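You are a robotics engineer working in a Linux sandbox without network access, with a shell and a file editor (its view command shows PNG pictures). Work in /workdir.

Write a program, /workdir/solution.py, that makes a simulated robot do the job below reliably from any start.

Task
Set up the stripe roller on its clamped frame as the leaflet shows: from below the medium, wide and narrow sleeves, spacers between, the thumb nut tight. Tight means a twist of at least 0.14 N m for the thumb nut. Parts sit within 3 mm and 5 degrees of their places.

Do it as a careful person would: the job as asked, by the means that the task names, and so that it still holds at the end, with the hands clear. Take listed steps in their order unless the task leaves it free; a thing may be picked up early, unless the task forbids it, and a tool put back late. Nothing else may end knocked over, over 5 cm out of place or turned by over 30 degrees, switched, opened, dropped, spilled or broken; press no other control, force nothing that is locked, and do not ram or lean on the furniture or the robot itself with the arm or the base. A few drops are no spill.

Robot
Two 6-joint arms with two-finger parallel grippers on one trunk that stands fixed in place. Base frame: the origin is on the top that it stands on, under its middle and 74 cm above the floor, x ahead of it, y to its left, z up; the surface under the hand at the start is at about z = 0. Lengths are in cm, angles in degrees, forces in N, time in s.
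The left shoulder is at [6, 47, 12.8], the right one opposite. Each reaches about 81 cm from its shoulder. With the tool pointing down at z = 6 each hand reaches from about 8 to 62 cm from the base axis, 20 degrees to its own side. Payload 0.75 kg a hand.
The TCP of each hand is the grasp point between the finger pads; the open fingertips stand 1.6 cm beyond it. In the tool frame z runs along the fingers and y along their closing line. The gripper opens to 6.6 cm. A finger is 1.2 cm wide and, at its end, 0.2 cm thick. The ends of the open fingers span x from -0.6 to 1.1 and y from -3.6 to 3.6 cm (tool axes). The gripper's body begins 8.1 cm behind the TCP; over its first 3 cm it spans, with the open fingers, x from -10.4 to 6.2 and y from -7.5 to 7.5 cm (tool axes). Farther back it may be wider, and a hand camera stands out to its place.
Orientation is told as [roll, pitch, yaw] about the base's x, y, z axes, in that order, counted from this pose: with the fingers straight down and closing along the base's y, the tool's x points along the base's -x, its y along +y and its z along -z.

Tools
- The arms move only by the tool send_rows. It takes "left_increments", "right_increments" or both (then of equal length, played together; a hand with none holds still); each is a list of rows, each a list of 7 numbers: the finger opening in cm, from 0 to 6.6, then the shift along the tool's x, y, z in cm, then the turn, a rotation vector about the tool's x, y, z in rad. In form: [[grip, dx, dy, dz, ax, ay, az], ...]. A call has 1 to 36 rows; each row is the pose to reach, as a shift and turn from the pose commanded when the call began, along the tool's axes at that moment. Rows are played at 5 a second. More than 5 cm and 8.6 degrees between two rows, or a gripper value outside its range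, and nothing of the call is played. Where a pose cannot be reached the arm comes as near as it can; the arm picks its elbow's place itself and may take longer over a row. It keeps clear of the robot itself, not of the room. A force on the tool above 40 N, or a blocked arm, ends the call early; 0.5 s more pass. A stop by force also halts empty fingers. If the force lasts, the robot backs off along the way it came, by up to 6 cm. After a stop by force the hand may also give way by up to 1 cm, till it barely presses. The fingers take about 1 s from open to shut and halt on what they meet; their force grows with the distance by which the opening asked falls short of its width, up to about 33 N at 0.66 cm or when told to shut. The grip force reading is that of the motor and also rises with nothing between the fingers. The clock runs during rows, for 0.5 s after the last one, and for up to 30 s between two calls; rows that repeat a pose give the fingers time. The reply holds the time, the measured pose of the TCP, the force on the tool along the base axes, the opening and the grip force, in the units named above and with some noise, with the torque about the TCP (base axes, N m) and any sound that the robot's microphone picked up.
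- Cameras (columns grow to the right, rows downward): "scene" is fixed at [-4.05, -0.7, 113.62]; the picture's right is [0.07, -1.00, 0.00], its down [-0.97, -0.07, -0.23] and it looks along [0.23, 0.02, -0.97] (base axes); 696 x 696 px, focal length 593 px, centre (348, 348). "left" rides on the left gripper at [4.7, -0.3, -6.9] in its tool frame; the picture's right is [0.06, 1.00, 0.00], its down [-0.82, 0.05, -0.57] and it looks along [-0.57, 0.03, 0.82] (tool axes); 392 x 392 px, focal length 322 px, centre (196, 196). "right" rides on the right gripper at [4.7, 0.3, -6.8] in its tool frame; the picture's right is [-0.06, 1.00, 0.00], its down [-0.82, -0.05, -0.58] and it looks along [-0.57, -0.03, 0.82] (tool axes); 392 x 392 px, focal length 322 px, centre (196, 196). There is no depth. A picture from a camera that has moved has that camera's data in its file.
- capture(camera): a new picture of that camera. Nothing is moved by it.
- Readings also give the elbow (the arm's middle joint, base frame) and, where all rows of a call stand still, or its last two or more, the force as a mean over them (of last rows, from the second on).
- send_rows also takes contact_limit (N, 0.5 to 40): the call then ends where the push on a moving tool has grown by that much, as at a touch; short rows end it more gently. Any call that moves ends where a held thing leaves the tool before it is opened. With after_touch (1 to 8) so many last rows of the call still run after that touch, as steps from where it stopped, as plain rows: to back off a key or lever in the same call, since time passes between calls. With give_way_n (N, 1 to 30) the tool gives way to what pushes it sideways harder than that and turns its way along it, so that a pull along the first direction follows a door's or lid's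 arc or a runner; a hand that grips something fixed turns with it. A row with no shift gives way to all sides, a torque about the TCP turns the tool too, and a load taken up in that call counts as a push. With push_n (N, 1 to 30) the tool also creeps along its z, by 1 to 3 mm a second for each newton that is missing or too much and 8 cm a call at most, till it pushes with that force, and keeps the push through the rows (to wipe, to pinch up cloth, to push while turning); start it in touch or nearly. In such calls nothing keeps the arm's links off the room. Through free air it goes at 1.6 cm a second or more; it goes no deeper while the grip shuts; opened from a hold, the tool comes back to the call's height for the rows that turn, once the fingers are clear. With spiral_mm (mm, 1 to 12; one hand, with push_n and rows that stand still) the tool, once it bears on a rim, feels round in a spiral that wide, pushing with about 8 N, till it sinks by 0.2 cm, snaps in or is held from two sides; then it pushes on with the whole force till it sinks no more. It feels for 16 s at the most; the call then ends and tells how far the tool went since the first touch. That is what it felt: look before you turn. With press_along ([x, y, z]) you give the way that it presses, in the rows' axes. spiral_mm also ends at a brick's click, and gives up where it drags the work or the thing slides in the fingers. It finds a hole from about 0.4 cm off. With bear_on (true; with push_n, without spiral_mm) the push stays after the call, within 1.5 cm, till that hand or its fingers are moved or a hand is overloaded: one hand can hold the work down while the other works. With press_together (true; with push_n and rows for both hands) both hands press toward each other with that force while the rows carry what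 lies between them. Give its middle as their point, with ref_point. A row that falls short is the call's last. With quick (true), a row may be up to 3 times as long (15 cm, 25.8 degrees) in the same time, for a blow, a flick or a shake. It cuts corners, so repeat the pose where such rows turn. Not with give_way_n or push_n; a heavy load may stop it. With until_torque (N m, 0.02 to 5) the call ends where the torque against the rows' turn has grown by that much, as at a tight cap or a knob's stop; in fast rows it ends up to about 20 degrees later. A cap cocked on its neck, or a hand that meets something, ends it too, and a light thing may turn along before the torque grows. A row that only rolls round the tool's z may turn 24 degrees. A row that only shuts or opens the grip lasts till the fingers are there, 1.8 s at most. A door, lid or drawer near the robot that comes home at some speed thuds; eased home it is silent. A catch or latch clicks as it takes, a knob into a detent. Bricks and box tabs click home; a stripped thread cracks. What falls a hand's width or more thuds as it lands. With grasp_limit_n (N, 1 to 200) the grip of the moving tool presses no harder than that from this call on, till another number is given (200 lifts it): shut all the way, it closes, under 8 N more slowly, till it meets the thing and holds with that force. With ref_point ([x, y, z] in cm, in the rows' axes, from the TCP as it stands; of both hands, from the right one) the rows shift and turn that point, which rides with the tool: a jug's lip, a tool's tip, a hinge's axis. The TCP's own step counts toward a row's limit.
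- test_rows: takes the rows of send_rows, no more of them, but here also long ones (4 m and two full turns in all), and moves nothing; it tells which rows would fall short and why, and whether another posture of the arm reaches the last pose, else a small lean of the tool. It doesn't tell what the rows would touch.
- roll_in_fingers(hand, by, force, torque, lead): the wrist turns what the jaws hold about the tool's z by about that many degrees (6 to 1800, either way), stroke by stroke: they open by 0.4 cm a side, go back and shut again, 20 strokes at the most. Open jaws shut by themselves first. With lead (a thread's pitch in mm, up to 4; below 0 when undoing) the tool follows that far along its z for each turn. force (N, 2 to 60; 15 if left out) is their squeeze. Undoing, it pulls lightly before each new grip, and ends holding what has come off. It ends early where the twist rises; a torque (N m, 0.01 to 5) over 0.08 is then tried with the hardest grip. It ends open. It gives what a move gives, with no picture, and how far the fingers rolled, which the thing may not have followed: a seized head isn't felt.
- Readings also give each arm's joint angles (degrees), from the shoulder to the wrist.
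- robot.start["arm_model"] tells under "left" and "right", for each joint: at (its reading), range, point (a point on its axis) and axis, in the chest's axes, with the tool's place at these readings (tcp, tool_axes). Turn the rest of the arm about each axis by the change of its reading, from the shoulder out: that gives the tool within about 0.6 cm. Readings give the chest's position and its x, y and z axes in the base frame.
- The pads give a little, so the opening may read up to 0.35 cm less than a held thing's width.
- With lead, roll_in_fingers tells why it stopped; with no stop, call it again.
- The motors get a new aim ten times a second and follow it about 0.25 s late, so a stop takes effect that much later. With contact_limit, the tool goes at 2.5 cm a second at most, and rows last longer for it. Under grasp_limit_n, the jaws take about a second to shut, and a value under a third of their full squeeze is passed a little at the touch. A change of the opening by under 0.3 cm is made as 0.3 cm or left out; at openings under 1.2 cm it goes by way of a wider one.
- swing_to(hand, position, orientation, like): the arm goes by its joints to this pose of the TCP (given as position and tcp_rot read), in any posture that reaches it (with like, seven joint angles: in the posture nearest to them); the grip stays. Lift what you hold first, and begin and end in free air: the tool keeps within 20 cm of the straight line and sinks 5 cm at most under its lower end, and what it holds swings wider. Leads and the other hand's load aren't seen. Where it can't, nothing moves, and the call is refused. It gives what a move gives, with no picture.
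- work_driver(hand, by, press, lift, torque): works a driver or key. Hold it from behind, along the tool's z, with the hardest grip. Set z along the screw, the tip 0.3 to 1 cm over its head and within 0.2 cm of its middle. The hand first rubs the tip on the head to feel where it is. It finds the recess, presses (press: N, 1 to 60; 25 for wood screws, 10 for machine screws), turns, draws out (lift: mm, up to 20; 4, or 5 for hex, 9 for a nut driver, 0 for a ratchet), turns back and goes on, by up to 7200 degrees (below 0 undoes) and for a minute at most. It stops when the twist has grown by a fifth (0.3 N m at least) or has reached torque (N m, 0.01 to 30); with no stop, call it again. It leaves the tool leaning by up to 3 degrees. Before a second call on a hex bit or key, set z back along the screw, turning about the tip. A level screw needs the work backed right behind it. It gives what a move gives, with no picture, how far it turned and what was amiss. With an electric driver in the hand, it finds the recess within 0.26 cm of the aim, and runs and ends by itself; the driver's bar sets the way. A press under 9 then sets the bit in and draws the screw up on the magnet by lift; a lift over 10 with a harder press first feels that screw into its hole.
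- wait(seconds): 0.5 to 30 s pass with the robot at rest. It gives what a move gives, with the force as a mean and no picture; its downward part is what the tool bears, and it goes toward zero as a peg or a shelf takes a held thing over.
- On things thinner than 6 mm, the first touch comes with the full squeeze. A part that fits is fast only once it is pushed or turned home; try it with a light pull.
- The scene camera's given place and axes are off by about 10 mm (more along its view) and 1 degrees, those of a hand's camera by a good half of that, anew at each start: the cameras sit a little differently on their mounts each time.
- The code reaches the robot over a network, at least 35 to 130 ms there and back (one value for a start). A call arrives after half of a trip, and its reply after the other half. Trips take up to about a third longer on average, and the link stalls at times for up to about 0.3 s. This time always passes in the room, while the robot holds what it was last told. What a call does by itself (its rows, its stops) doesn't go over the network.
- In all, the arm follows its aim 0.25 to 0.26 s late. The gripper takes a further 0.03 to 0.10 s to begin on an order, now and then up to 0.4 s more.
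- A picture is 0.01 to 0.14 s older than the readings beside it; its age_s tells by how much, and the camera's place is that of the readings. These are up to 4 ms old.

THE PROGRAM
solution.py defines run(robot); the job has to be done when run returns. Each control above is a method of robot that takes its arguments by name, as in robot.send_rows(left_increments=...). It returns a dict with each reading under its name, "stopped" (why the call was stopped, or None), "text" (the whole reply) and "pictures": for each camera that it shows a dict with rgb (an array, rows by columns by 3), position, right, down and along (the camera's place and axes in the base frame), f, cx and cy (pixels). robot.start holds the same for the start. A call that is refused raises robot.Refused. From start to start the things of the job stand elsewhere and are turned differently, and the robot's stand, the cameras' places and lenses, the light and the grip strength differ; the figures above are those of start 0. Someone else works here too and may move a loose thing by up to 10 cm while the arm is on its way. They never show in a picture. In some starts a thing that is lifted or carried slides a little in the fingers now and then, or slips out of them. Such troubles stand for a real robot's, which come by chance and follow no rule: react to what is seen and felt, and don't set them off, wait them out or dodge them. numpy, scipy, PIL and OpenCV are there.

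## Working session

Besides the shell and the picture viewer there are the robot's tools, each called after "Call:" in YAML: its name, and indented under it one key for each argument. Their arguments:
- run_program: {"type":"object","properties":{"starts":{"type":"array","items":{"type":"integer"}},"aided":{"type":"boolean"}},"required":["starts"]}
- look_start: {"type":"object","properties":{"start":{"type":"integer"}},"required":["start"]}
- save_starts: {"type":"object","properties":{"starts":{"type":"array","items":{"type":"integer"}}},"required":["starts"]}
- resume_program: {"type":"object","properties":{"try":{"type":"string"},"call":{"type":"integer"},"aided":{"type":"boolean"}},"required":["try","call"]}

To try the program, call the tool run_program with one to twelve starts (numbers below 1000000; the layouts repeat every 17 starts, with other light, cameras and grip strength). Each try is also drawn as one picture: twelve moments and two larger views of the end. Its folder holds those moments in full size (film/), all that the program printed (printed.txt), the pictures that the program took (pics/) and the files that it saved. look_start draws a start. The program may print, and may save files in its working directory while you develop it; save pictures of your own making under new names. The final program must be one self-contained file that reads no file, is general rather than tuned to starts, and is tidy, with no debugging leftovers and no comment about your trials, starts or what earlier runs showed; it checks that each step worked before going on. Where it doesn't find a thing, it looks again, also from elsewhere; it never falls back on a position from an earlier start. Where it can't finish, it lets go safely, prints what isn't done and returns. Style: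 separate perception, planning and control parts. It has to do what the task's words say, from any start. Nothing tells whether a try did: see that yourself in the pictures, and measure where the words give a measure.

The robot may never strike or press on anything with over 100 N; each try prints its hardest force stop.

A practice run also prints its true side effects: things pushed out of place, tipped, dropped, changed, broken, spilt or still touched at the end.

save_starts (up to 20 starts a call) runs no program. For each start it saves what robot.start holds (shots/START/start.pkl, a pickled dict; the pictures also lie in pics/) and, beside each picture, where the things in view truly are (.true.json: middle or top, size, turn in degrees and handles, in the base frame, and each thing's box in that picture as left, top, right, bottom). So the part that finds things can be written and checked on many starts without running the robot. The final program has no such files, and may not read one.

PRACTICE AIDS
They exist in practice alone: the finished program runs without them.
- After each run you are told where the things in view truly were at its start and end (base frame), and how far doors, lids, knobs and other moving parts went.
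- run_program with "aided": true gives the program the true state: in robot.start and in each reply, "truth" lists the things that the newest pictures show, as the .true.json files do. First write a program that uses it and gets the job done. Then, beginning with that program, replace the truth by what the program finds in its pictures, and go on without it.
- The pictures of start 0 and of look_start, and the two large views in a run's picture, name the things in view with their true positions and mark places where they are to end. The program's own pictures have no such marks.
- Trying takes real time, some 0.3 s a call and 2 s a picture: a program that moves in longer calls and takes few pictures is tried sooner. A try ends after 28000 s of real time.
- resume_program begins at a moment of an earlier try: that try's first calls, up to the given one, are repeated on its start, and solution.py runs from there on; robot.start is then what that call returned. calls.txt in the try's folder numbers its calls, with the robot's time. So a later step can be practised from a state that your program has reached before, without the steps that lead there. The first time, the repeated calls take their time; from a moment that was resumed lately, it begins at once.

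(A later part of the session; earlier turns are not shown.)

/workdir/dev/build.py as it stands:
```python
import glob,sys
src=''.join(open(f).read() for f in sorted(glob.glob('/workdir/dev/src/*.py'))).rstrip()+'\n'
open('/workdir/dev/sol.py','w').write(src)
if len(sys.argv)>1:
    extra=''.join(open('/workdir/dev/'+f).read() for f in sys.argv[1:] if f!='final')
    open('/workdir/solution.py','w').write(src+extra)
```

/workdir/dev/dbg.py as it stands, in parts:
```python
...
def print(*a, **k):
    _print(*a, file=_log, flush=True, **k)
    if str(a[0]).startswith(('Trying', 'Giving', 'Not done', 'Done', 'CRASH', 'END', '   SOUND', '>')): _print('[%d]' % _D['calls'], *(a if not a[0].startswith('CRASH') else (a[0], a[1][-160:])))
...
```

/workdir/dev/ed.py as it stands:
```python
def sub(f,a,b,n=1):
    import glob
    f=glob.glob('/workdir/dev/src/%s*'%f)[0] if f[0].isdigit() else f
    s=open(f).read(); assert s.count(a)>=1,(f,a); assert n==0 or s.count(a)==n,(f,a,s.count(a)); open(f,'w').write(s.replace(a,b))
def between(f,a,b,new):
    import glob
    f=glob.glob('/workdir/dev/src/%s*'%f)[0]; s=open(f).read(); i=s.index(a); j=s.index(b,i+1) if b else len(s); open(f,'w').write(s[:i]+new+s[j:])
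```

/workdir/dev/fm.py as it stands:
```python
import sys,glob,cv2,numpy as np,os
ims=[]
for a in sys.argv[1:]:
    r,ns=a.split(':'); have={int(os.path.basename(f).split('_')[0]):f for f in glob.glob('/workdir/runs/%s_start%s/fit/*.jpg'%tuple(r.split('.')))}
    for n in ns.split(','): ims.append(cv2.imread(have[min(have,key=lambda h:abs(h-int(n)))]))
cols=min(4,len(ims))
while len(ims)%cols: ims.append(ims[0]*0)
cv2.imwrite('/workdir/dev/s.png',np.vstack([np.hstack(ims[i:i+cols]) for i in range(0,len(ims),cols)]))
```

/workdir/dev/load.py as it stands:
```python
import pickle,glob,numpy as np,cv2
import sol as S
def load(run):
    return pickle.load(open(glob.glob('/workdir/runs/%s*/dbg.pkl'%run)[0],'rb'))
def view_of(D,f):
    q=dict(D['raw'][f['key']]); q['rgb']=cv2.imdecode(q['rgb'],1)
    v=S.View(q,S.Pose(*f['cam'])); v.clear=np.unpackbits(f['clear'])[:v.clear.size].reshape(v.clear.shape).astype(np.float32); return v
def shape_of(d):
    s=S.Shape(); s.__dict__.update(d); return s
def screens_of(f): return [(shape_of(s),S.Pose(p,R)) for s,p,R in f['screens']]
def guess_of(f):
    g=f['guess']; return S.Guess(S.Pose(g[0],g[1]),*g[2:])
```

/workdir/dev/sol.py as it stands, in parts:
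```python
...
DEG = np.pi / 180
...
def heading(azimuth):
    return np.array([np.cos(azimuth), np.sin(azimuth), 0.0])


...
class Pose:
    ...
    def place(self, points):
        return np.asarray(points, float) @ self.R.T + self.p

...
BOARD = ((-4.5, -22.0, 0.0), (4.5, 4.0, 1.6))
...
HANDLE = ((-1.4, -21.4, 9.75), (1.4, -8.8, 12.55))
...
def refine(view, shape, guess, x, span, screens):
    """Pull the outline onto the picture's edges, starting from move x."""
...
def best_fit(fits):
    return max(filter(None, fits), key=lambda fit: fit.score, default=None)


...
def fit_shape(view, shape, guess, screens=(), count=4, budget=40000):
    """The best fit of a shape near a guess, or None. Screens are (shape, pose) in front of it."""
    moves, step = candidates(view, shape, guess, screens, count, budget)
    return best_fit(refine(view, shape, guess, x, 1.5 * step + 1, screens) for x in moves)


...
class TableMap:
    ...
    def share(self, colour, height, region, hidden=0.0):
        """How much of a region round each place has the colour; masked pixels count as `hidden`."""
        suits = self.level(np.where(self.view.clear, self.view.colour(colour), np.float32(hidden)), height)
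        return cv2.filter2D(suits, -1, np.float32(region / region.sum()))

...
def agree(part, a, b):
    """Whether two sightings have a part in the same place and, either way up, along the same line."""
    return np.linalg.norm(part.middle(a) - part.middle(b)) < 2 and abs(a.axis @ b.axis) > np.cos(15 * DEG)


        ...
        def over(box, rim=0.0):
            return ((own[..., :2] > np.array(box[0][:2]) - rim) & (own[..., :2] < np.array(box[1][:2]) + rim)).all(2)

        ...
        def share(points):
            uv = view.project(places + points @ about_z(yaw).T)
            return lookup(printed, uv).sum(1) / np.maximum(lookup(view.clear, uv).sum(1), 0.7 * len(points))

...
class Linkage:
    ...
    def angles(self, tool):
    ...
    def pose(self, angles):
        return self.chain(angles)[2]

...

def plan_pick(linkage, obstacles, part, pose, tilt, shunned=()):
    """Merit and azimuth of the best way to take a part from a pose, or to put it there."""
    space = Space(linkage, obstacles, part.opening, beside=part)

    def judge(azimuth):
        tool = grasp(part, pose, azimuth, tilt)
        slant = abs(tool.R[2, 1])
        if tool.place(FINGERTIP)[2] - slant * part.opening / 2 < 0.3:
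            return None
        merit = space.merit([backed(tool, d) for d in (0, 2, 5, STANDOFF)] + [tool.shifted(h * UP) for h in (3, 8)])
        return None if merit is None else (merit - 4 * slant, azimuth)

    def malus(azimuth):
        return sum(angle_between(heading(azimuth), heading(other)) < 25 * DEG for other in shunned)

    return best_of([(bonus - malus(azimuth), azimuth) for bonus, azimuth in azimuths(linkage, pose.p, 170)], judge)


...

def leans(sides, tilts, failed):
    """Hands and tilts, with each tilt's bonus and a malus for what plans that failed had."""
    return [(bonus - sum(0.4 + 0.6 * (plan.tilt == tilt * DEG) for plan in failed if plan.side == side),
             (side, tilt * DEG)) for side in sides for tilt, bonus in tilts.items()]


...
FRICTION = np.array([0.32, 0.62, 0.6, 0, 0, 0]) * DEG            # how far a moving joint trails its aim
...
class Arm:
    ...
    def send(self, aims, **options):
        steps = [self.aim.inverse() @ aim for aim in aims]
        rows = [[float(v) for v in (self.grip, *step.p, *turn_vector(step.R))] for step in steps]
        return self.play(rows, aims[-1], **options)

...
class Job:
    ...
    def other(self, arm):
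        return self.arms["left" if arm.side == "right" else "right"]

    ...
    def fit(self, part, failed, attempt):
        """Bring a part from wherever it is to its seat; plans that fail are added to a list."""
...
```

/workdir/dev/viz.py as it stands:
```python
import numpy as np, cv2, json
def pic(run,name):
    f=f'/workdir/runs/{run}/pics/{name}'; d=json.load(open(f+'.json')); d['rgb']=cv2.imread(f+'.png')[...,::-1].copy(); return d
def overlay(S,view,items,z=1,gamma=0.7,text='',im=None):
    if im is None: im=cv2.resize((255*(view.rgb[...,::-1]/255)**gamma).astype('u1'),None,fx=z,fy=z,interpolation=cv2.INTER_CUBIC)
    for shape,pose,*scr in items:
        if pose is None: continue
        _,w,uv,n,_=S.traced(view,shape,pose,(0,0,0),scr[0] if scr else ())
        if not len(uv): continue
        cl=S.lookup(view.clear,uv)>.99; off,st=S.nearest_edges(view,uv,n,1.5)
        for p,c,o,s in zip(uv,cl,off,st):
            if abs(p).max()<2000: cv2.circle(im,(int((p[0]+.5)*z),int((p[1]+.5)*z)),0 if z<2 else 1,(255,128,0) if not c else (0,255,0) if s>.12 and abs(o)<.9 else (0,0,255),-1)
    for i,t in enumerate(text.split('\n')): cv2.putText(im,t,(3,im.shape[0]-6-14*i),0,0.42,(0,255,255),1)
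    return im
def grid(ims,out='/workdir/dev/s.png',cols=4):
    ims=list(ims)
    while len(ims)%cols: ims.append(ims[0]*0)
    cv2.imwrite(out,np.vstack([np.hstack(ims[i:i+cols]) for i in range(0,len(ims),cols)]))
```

```bash
cd /workdir/dev; ./lg 039_start46 120 135 | grep -v "^ st" | cut -c1-260; ./lg 039_start46 286 300 | cut -c1-200; python3 lint.py; python3 fm.py 039.46:127,291,293,294
```

```text
 mv[120] r n7 travel err [-0.06 -0.25 -0.04] [-0.3 0.3 -0.1] lead [-0.27 -0.01 -0.3 ] F [ 0.3 -0.2 1.2] w 4.16
 fit 121_right fit_with_care s0.76 c0.94 v0.57 d [0.11 0.69 0.16] tilt [ 0.87 -0.98] 0.2s
 learn right [-0.11 0.07 -0.18 0.06 0.06 2.44] left tilt [ 0.6 -0.28] pos [30.25 -1.64 0.25]
 fit 121_right find_on_rod s0.76 c0.70 v1.00 (array([29.95, -1.65, 5.33]), array([-0.02, -0.04, 1. ])) 0.1s [([30.5, -2.0, 11.1], 0)]
SEAT core tube [-0.27 -0.11 -0.23] [([30.5, -2.0, 11.1], 0)]
 mv[122] l n23 travel err [-0.05 -0.77 0.11] [-1.3 -0.2 -1.5] lead [0.26 0.36 0.21] F [-2.4 0.4 -1.8] w 3.51
 mv[123] r n26 travel err [ 0.09 -0.01 0.47] [ 0.7 -1.4 -0.7] lead [ 0.04 -0.16 0.82] F [ 0.8 -0.1 -0.3] w 4.16
== survey call 124 sim 188 real 157
 room [30.86 -2.06 -0. ] {'medium': [23.7, 32.5], 'wide': [38.8, 23.8], 'narrow': [16.5, 19.9], 'orange': [37.1, -26.1], 'blue': [23.7, -19.4], 'green': [19.5, -35.4], 't
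PLAN medium sleeve plan_part ('left', 35, -109, -63, None, None)
== pick call 124 sim 188 real 160
 mv[125] l n22 travel err [0.03 0.04 0.04] [0.1 0.1 0.7] lead [-0.39 -0.08 -0.3 ] F [ 1. -0.1 1.6] w 6.59
 fit 126_left sight_part s0.64 c0.56 v1.00 d [ 0.51 0.03 -0.44] tilt [-0.37 0.31] 0.2s
 fit 126_left check_identity s0.69 c0.51 v0.91 d [ 0.52 0.01 -2.15] tilt [-0.42 0.42] 0.1s
 fit 126_left check_identity s0.94 c0.72 v1.00 d [0.51 0.04 0.66] tilt [-0.45 0.37] 0.1s
== clear_hand call 126 sim 196 real 165
 grip[127] left 6.6 -> 6.59 0.1
 mv[128] l n4 _ err [ 0.17 -0.05 0.28] [ 0.2 -1.1 -0.6] lead [0.18 0.28 0.23] F [-0.5 0.4 -0.9] w 6.59
Trying again: what was taken for the medium sleeve is the narrow sleeve
 mv[129] l n23 travel err [-0.02 0.24 -0.72] [-0.2 1.3 -0.1] lead [ 0.28 -0.17 0.27] F [-1. 0.2 -1.2] w 6.59
== survey call 130 sim 204 real 171
 room [30.86 -2.06 -0. ] {'medium': [16.3, 19.6], 'wide': [38.8, 23.8], 'narrow': [23.9, 32.8], 'orange': [37.1, -26.0], 'blue': [23.7, -19.5], 'green': [19.5, -35.4], 't
PLAN medium sleeve plan_part ('right', 35, 81, 62, None, None)
== pick call 130 sim 204 real 174
 mv[131] r n34 travel err [-0.01 -0.29 -1.17] [-1.9 -0.9 0.2] lead [-0.45 0.58 0.84] F [-0.2 -2.3 -0.8] w 6.56
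 fit 132_right sight_part s0.91 c0.82 v1.00 d [-0.88 0.03 0.54] tilt [-0.11 -0.09] 0.2s
 fit 132_right check_identity s0.67 c0.73 v1.00 d [-0.89 0.01 -1.15] tilt [ 0.06 -0.09] 0.1s
 fit 132_right check_identity s0.62 c0.87 v1.00 d [-0.88 0.01 1.66] tilt [ 0.03 -0.04] 0.1s
 learn right [-0.1 -0.17 -0.22 0.01 0.1 2.6 ] left tilt [-0.04 0.14] pos [15.45 19.56 0.28]
 mv[133] r n6 settle err [ 0.22 0.04 -0.02] [-0.1 -0.1 0.1] lead [-0.66 0.53 0.88] F [-0.3 -4.1 0.4] w 6.56
 fit 134_right sight_part s0.92 c0.85 v1.00 d [-0.1 0.06 -0.05] tilt [-0.22 0.07] 0.1s
 learn right [-0.1 -0.27 -0.25 0.03 0.07 2.73] left tilt [-0.12 0.09] pos [15.34 19.63 0.15]
 mv[135] r n4 settle err [ 0.05 0.05 -0.01] [-0. -0. -0.] lead [-0.73 0.5 0.9 ] F [-0.2 -3.8 1.2] w 6.56
 mv[286] r n1 lower err [0.07 0.16 0.25] [ 0.5 0.3 -0.2] lead [-0. 0.34 0.8 ] F [-0.7 -2.9 0.2] w 4.08
 mv[287] r n1 lower err [ 0.09 -0.19 -0.13] [-0.5 0.1 0.1] lead [-0.7 0.1 0.28] F [-0.2 0. 0.9] w 4.08
 mv[288] r n1 lower err [ 0.09 -0.2 -0.13] [-0.4 -0. 0.1] lead [-0.69 0.11 0.27] F [-0.3 -0.5 1. ] w 4.08
 mv[289] r n1 lower err [ 0.15 -0.06 0.07] [-0.1 -0.2 -0.1] lead [-0.62 0.62 0.88] F [-0.4 -3.4 0.5] w 4.08
 mv[290] r n1 lower err [-0.01 -0.18 -0.04] [-0.3 -0.1 0.2] lead [-0.58 0.09 0.19] F [0.1 0.6 1. ] w 4.08
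 mv[291] r n1 lower err [0.09 0.03 0.25] [ 0.1 -0.3 0.2] lead [-0.55 0.55 0.7 ] F [ 0.7 -2.7 1.3] w 4.08
 grip[292] right 5.3 -> 5.27 0.1
 mv[293] r n6 let_go err [ 0.14 -0.2 -0.31] [-0.4 -0. -0.1] lead [-0.71 0.16 1.61] F [0. 3.2 0. ] w 5.27
Trying again: the green spacer does not sit in the fingers as it should
 mv[295] r n37 travel err [ 0.15 -0.07 -0.43] [0.4 0.8 0.1] lead [-0.02 -0.11 -0.15] F [-0.5 0.5 0.7] w 5.27
== survey call 296 sim 458 real 373
 room [30.86 -2.06 -0. ] {'narrow': [23.9, 32.8], 'orange': [37.1, -26.0], 'thumb': [31.9, 8.0], 'green': [18.7, 12.0]}
PLAN green spacer plan_part ('left', 20, -90, -64, None, None)
== pick call 296 sim 458 real 374
 mv[297] l n20 travel err [-0.15 0.37 -0.3 ] [ 1.3 -0.6 -0.5] lead [-0.32 -0.31 -0.06] F [-0.4 -0.3 0.2] w 6.29
 fit 298_left sight_part s0.93 c0.99 v1.00 d [ 0.16 -0.38 0.39] tilt [0.13 0.76] 0.1s
 learn left [-0.3 -0.25 -0.54 -1.83 -3.11 -1.83] left tilt [0.14 0.43] pos [18.88 11.77 0.25]
 mv[299] l n7 settle err [ 0.31 -0.03 -0.07] [ 0.2 -0.2 0.2] lead [-0.56 -0.23 -0.01] F [-0.1 0.2 1.2] w 6.29
 st[300] l calls 2 miss [ 0.13 -0.06 -0.11] askew 0.5 bend 116
unused top []
unused methods []
unknown attrs {'__dict__'}
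long [915, 1454, 1739, 2016] lines 2423
```

View /workdir/dev/s.png

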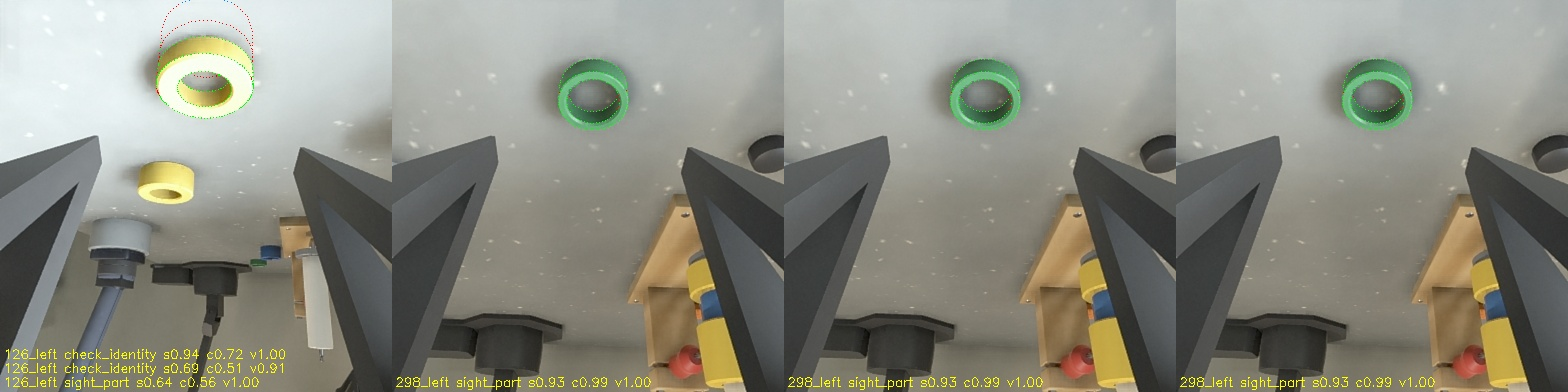

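```bash
cd /workdir/dev; ./lg 039_start46 262 284 | grep -v "^ st" | cut -c1-200; python3 fm.py 039.46:272,275,278,280; for n in 915 1454 1739 2016; do sed -n ${n}p sol.py; done
```

```text
 grip[262] right 0.0 -> 4.08 33.0
 mv[263] r n4 lift err [0.49 0.21 0.03] [ 0.4 -1.4 -0.4] lead [ 0.13 -0.02 0.33] F [-0.9 0. -0.1] w 4.08
 fit 264_right sight_load s0.83 c0.93 v0.85 d [-0.03 -0.03 0.03] tilt [-1.23 -0.19] 0.1s
== put_on call 264 sim 406 real 333
 mv[265] r n29 travel err [ 0.01 -0.27 -1.01] [-1.7 0.2 0.1] lead [0.03 0.27 0.54] F [-1.1 -2.9 -0.6] w 4.08
 mv[266] l n23 travel err [ 0.22 0.22 -0.68] [ 1. -0.3 0.7] lead [-0.17 -0.54 0.87] F [ 0.1 1.7 -0.5] w 6.59
 fit 267_left fit_with_care s0.75 c0.94 v0.82 d [-0.56 -0.06 -0.16] tilt [ 0.59 -0.18] 0.4s
 learn left [-0.28 -0.21 -0.66 -2.2 -3.18 -1.62] left tilt [ 0.34 -0.16] pos [30.54 -2.74 -0.02]
 mv[268] r n1 settle err [-0. -0.24 -0.3 ] [-0.8 0.1 -0.3] lead [ 0.24 -0.34 1.06] F [1.6 2.1 0.6] w 4.08
 fit 269_right sight_load s0.76 c0.65 v0.85 d [-0.01 -0.01 -0.02] tilt [0.1 0.77] 0.1s
 fit 269_right sight_load s0.54 c0.67 v0.84 d [ 0.04 0.05 -0.2 ] tilt [2.67 5.44] 0.4s
 fit 269_right offset_by_holder s0.63 c0.42 v0.32 d [-0.09 -0.01 -0.2 ] tilt [0.25 0.75] 0.2s
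 fit 269_right fit_target s0.65 c0.38 v0.42 d [ 0.03 -0.01 0. ] tilt [0.54 0.82] 0.1s
 fit 270_left offset_by_watcher s0.74 c0.93 v0.80 d [0.06 0.03 0.01] tilt [ 0.3 -0.03] 0.3s
 fit 270_left offset_by_watcher s0.84 c0.98 v0.46 d [ 0.11 -0.21 0.29] tilt [0.95 0.09] 0.1s
 learn left [-0.28 -0.21 -0.66 -2.13 -3.19 -1.59] left tilt [ 0.22 -0.05] pos [30.6 -2.73 0.01]
 fit 270_left fit_target s0.77 c0.93 v1.00 d [-0.09 0.1 0.04] tilt [-0.03 0.37] 0.1s
 OFFSET [ 0.02 0.38 -0.32 0.45 -0.04] 0.03 <- [-0.05 0.25 -0.27 -0.04 0.44] [-0.18 0.56 -0.32 -0.28 -0.98]
 OFFSET [ 0.02 0.38 -0.32 0.45 -0.04] 0.03 <- [-0.05 0.25 -0.27 -0.04 0.44] [-0.18 0.56 -0.32 -0.28 -0.98]
 measured at 19.9 truth [([30.6, -2.4, 21.0], 0)] grip [ 0.38 -0. 1.55] [-33.1 -0.39 -46.77]
 mv[271] r n1 settle err [ 0.19 -0. 0.28] [ 0.4 -0.2 -0.2] lead [-0.13 0.5 0.57] F [ 0.4 -2.8 -1.1] w 4.08
 mv[272] r n4 lower err [-0.02 -0.03 -0.21] [-0.2 0.3 -0.2] lead [-0.29 0.18 -0.02] F [-0.4 0.3 1.1] w 4.08
 fit 273_right sight_load s0.45 c0.79 v0.87 d [ 0.1 0.25 -0.22] tilt [ 1.69 -3.52] 0.1s
 fit 273_right sight_load s0.55 c0.61 v0.84 d [ 0.05 0.06 -0.18] tilt [2.8 5.26] 0.4s
 fit 273_right offset_by_holder s0.64 c0.53 v0.36 d [-0.12 -0.12 -0.02] tilt [-0.42 0. ] 0.3s
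 fit 273_right fit_target s0.71 c0.51 v0.46 d [-0.01 0.02 0. ] tilt [-0.6 0.27] 0.1s
 fit 274_left offset_by_watcher s0.76 c0.91 v0.76 d [ 0.01 -0.06 -0.04] tilt [ 0.31 -0.13] 0.3s
 fit 274_left offset_by_watcher s0.88 c0.98 v0.51 d [-0.07 -0.28 0.16] tilt [ 1.08 -0.15] 0.1s
 learn left [-0.28 -0.21 -0.67 -2.06 -3.22 -1.6 ] left tilt [ 0.25 -0.12] pos [30.62 -2.78 -0.01]
 fit 274_left fit_target s0.76 c0.91 v1.00 d [-0.06 0.1 0.05] tilt [0.11 0.32] 0.1s
 OFFSET [ 0.03 0.01 -0.06 -2.37 -2.74] 0.03 <- [-0.19 -0.37 0.06 -3.79 -2.29] [-0.06 0.11 -0.04 -0.47 -0.97]
 OFFSET [ 0.03 0.01 -0.06 -2.37 -2.74] 0.03 <- [-0.19 -0.37 0.06 -3.79 -2.29] [-0.06 0.11 -0.04 -0.47 -0.97]
 measured at 17.52 truth [([30.6, -2.0, 18.3], 0)] grip [0.29 0.04 1.88] [-30.73 -3.73 -48.21]
 mv[275] r n1 settle err [-0.09 0.22 0.06] [0.2 0.3 0.2] lead [-0.04 0.34 0.54] F [-1.5 -1. -0.8] w 4.08
 fit 279_right sight_load s0.44 c0.82 v0.93 d [ 0.41 0.35 -0.26] tilt [-1.84 -0.46] 0.2s
 fit 279_right sight_load s0.55 c0.61 v0.85 d [-0.04 -0.14 0.02] tilt [0.47 7.8 ] 0.3s
== clear_hand call 279 sim 427 real 353
 mv[280] r n5 lift err [0.18 0.13 0.05] [ 0.1 -0.2 -0.4] lead [-0.26 0.12 1.7 ] F [ 0.4 0.2 -1.3] w 4.08
 mv[281] l n24 travel err [ 0.12 -0.03 0.58] [-1.1 -1.4 -0.2] lead [0.3 0.01 0.41] F [-0.9 0.2 -2.7] w 6.59
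== put_down call 281 sim 435 real 359
 mv[282] r n20 travel err [-0.14 -0.24 -0.4 ] [-0.8 -0.4 0.6] lead [-0.15 0.06 0.17] F [ 0.2 -0.1 1.2] w 4.08
 fit 283_right sight_load s0.81 c0.90 v0.85 d [-0.02 -0.25 0.23] tilt [-3.27 4.49] 0.1s
 mv[284] r n4 settle err [ 0.68 -0.02 0.06] [-0. -0.1 -1.1] lead [-0.08 -0.06 0.15] F [-0.4 -0.6 1.1] w 4.08
        score = (table.share("wood", BOARD[1][2], over(BOARD)) + 0.7 * table.share("red", HANDLE[1][2] - 1, over(HANDLE))
        pick = put and plan_pick(linkage, obstacles, part, room.loose[part], tilt, [plan.pick_azimuth for plan in failed])
        self.send([self.linkage.pose(self.linkage.angles(self.aim) - np.where(FRICTION > 0, self.behind - self.sag, 0))])
                if fit.support > very_clear or any(agree(part, fit.pose, other.pose) for other in good if other is not fit):
```

View /workdir/dev/s.png

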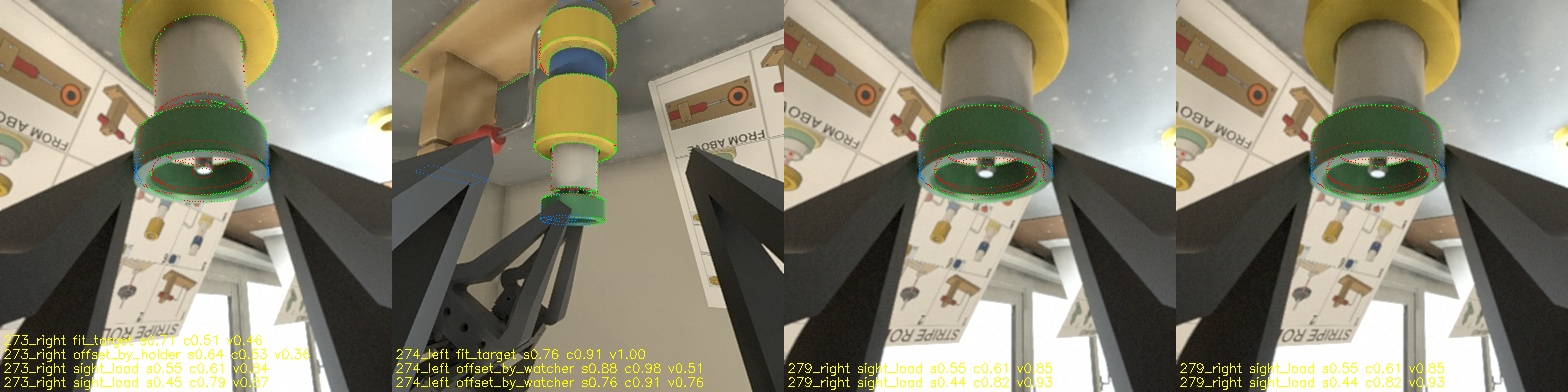

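```bash
cd /workdir/dev; cat > t25.py <<'E'
from load import *
from sol import *
import os,sys,collections
np.set_printoptions(precision=2,suppress=True,linewidth=200)
N=collections.Counter(); B=collections.Counter()
for run in sorted(glob.glob('/workdir/runs/039_*'))+sorted(glob.glob('/workdir/runs/035_start3[0-5]')):
    D=pickle.load(open(run+'/dbg.pkl','rb'))
    for f in D['fits']:
        if not f['fit'] or f['fit'][2]>0.7 or np.max(f['guess'][2])>0.6: continue
        v,s,g,sc=view_of(D,f),shape_of(f['shape']),guess_of(f),screens_of(f)
        a=fit_shape(v,s,g,sc); b=best_fit(refine(v,s,g,np.zeros(6),k,sc) for k in(4,)); N[f['who']]+=1
        if a and b and b.score>a.score+0.03:
            B[f['who']]+=1; print(os.path.basename(run),f['key'],f['who'],'%.2f -> %.2f'%(a.support,b.support),a.pivot-g.pose.place(g.pivot),b.pivot-g.pose.place(g.pivot),flush=True)
print(N,B)
E
timeout 570 python3 t25.py
```

```text
039_start29 358_right sight_load 0.52 -> 0.72 [ 0.17  0.46 -0.19] [ 0.    0.01 -0.  ]
039_start46 030_right offset_by_watcher 0.28 -> 0.25 [-0.85  0.03 -1.01] [-0.4  -0.2  -0.02]
039_start46 062_left fit_with_care 0.67 -> 0.73 [ 0.19 -0.84 -0.37] [ 0.12 -0.28 -0.19]
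039_start46 273_right sight_load 0.45 -> 0.78 [ 0.1   0.25 -0.22] [-0.01 -0.04  0.02]
039_start46 574_left fit_with_care 0.68 -> 0.73 [0.01 0.04 0.01] [0.02 0.03 0.01]
035_start30 126_right sight_load 0.58 -> 0.64 [ 0.16  0.2  -0.17] [ 0.16  0.2  -0.03]
035_start32 116_right sight_load 0.66 -> 0.74 [0.   0.02 0.04] [-0.02 -0.02  0.03]
035_start32 128_right sight_load 0.66 -> 0.76 [-0.01 -0.03 -0.08] [-0.   -0.   -0.01]
035_start34 260_left offset_by_watcher 0.64 -> 0.69 [-0.04  0.09  0.01] [-0.03  0.04 -0.01]
035_start34 369_left offset_by_watcher 0.58 -> 0.63 [-0.25  0.46 -0.03] [-0.12  0.19  0.02]
035_start34 454_left sight_part 0.36 -> 0.38 [ 0.69 -0.53  0.08] [ 0.13 -0.26 -0.09]
Counter({'fit_target': 101, 'offset_by_holder': 93, 'offset_by_watcher': 92, 'fit_with_care': 64, 'sight_load': 41, 'sight_part': 27}) Counter({'sight_load': 5, 'offset_by_watcher': 3, 'fit_with_care': 2, 'sight_part': 1})
```

```bash
cd /workdir/dev; cat > e.py <<'E'
from ed import *
sub('30','''    return best_fit(refine(view, shape, guess, x, 1.5 * step + 1, screens) for x in moves)
''','''    starts = [(x, 1.5 * step + 1) for x in moves] + [(np.zeros(6), 4)]
    return best_fit(refine(view, shape, guess, x, span, screens) for x, span in starts)
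''')
sub('40','''        score = (table.share("wood", BOARD[1][2], over(BOARD)) + 0.7 * table.share("red", HANDLE[1][2] - 1, over(HANDLE))
                 - table''','''        score = (table.share("wood", BOARD[1][2], over(BOARD))
                 + 0.7 * table.share("red", HANDLE[1][2] - 1, over(HANDLE))
                 - table''')
sub('50','''def plan_pick(linkage, obstacles, part, pose, tilt, shunned=()):
    """Merit and azimuth of the best way to take a part from a pose, or to put it there."""''','''def plan_pick(linkage, obstacles, part, pose, tilt, failed=()):
    """Merit and azimuth of the best way to take a part from a pose, or to put it there, unlike plans that failed."""''')
sub('50','heading(other)) < 25 * DEG for other in shunned)','heading(plan.pick_azimuth)) < 25 * DEG for plan in failed)')
sub('50',', [plan.pick_azimuth for plan in failed])',', failed)',3)
sub('60','''        self.send([self.linkage.pose(self.linkage.angles(self.aim) - np.where(FRICTION > 0, self.behind - self.sag, 0))])
''','''        lead = np.where(FRICTION > 0, self.behind - self.sag, 0)
        self.send([self.linkage.pose(self.linkage.angles(self.aim) - lead)])
''')
sub('70','''                if fit.support > very_clear or any(agree(part, fit.pose, other.pose) for other in good if other is not fit):
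''','''                if fit.support > very_clear or sum(agree(part, fit.pose, other.pose) for other in good) > 1:
''')
E
python3 e.py; python3 build.py final; python3 lint.py; rm -rf src_039; cp -r src src_039; timeout 500 python3 sv.py "range(0,24)" | tail -8
```

```text
unused top []
unused methods []
unknown attrs {'__dict__'}
long [] lines 2426
2 ('miss', 'green spacer', ([ 39.3, -41.4]), 'vis 0.1')
6 ('miss', 'wide sleeve', ([37.5, 22.3]), 'vis 0.2') ('miss', 'narrow sleeve', ([29.1, 37.8]), 'vis 0.0')
18 ('miss', 'wide sleeve', ([31.9, 22.2]), 'vis 0.0')
23 ('miss', 'core tube', ([ 42. , -14.8]), 'vis 0.5')
```

Call:
run_program:
  starts: [100,101]

```text
start 100: the program ran to its end; ended at 775 s after 509 calls; force stops 0; side effects: none; picture: runs/040_start100/film.png
truly, at the start (base frame, cm): grey end cap middle [11.8, 6.6, 1.1], turned 174.0 degrees; orange end cap middle [8.5, -8.7, 1.1], turned -54.0 degrees; core tube middle [46.0, -28.5, 6.0], turned -37.0 degrees; medium roller sleeve middle [10.5, 16.0, 1.3], turned -61.0 degrees; blue spacer middle [11.3, -22.5, 1.2], turned 58.0 degrees; wide roller sleeve middle [30.3, 17.2, 2.1], turned -159.0 degrees; green spacer middle [22.5, -33.9, 0.7], turned 121.0 degrees; narrow roller sleeve middle [30.3, 26.3, 0.7], turned 117.0 degrees; thumb nut middle [37.1, -4.0, 0.8], turned -85.0 degrees; red tester pot middle [17.5, 65.0, 1.5], turned -85.0 degrees; leaflet middle [47.2, 21.1, 13.3], turned -91.0 degrees; blue tester pot middle [7.5, 66.0, 1.5], turned -110.0 degrees
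truly, at the end (base frame, cm): orange end cap middle [25.5, -7.0, 17.0], turned -105.0 degrees; medium roller sleeve middle [25.5, -6.9, 6.3], turned -88.0 degrees; blue spacer middle [25.4, -7.0, 8.8], turned 74.0 degrees; wide roller sleeve middle [25.4, -6.9, 12.1], turned -148.0 degrees; green spacer middle [25.5, -7.0, 14.9], turned 75.0 degrees; narrow roller sleeve middle [25.5, -7.0, 16.3], turned 120.0 degrees; thumb nut middle [25.5, -7.0, 18.9], turned -144.0 degrees; leaflet middle [47.2, 21.1, 13.3], turned -91.0 degrees; red tester pot middle [17.5, 65.0, 1.5], turned -85.0 degrees; right window middle [71.2, 50.3, 53.7], turned to 0.0 degrees (shut 0.0, open 40.0)
truly, parts that move: right window turns from 0 (shut) to 40 (open) degrees: 0 at the start, 0 to 0 on the way, 0 at the end
Done: all parts are on the rod and the thumb nut is tight.

start 101: the program ran to its end; ended at 749 s after 483 calls; force stops 0; side effects: none; picture: runs/040_start101/film.png
truly, at the start (base frame, cm): grey end cap middle [21.3, 5.5, 1.1], turned -177.0 degrees; orange end cap middle [13.7, -4.7, 1.1], turned -143.0 degrees; core tube middle [45.0, -19.0, 6.0], turned 63.0 degrees; medium roller sleeve middle [22.2, 24.3, 1.3], turned -115.0 degrees; blue spacer middle [27.2, -28.9, 1.2], turned -161.0 degrees; wide roller sleeve middle [31.4, 21.4, 2.1], turned 130.0 degrees; green spacer middle [9.9, -30.0, 0.7], turned -61.0 degrees; narrow roller sleeve middle [24.2, 34.6, 0.7], turned -117.0 degrees; thumb nut middle [30.2, 13.6, 0.8], turned -97.0 degrees; red tester pot middle [22.5, 70.0, 1.5], turned -85.0 degrees; blue tester pot middle [12.5, 71.0, 1.5], turned -110.0 degrees
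truly, at the end (base frame, cm): orange end cap middle [30.5, -2.0, 17.0], turned -104.0 degrees; medium roller sleeve middle [30.5, -2.0, 6.3], turned -175.0 degrees; blue spacer middle [30.6, -2.1, 8.8], turned -173.0 degrees; wide roller sleeve middle [30.6, -1.9, 12.1], turned 141.0 degrees; green spacer middle [30.6, -2.0, 14.9], turned 31.0 degrees; narrow roller sleeve middle [30.5, -1.9, 16.3], turned -149.0 degrees; thumb nut middle [30.5, -2.0, 18.9], turned -149.0 degrees; leaflet middle [52.2, 14.8, 13.3], turned -84.0 degrees; red tester pot middle [22.5, 70.0, 1.5], turned -85.0 degrees; right window middle [76.2, 55.3, 53.7], turned to 0.0 degrees (shut 0.0, open 40.0)
truly, parts that move: right window turns from 0 (shut) to 40 (open) degrees: 0 at the start, 0 to 0 on the way, 0 at the end
Done: all parts are on the rod and the thumb nut is tight.
```

View /workdir/runs/040_start101/film.png

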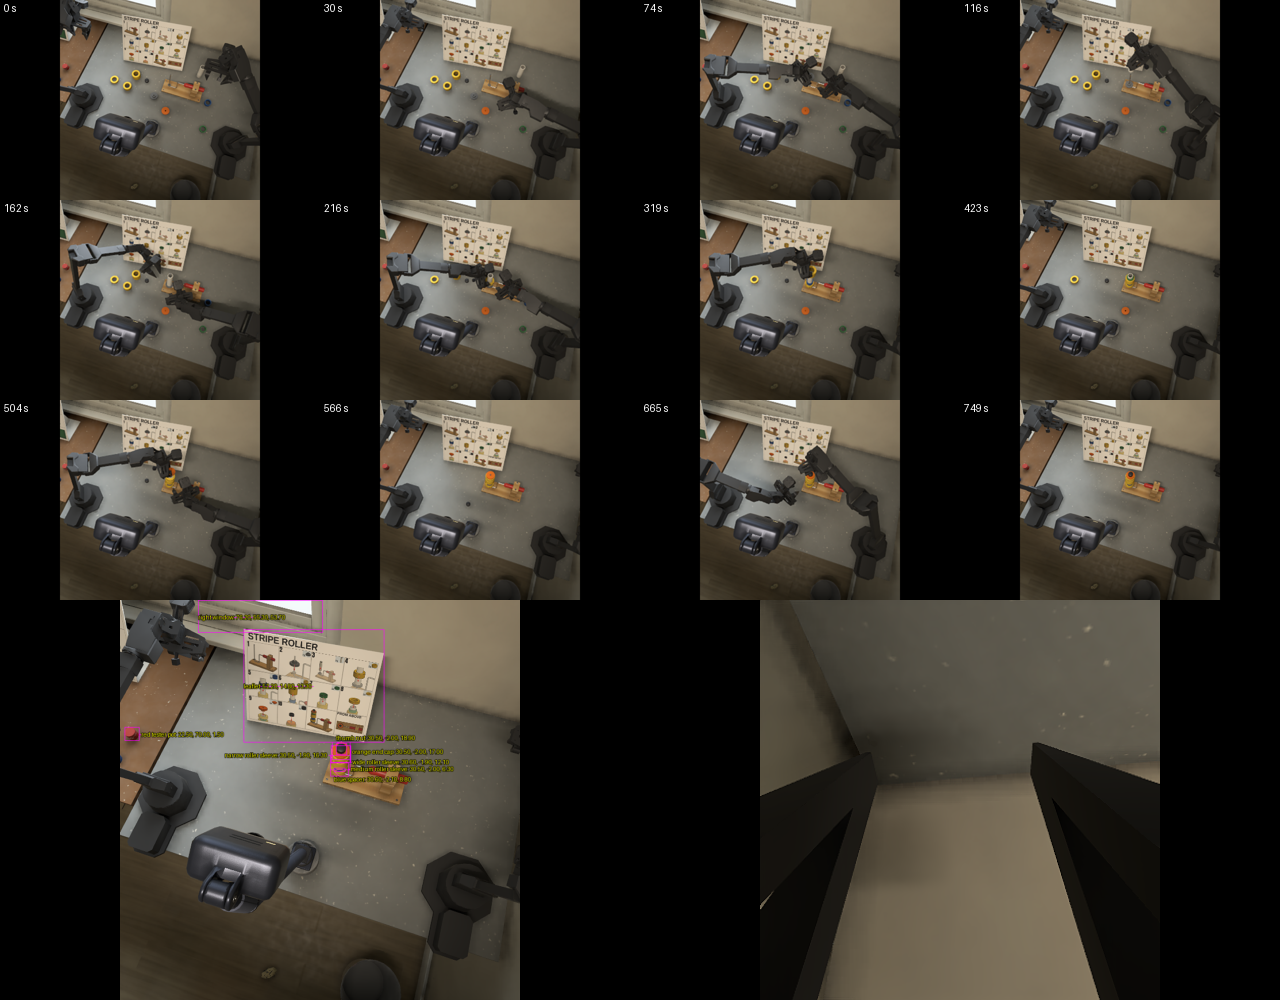

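```bash
cd /workdir/dev; python3 build.py dbg.py
```

```text
(no output)
```

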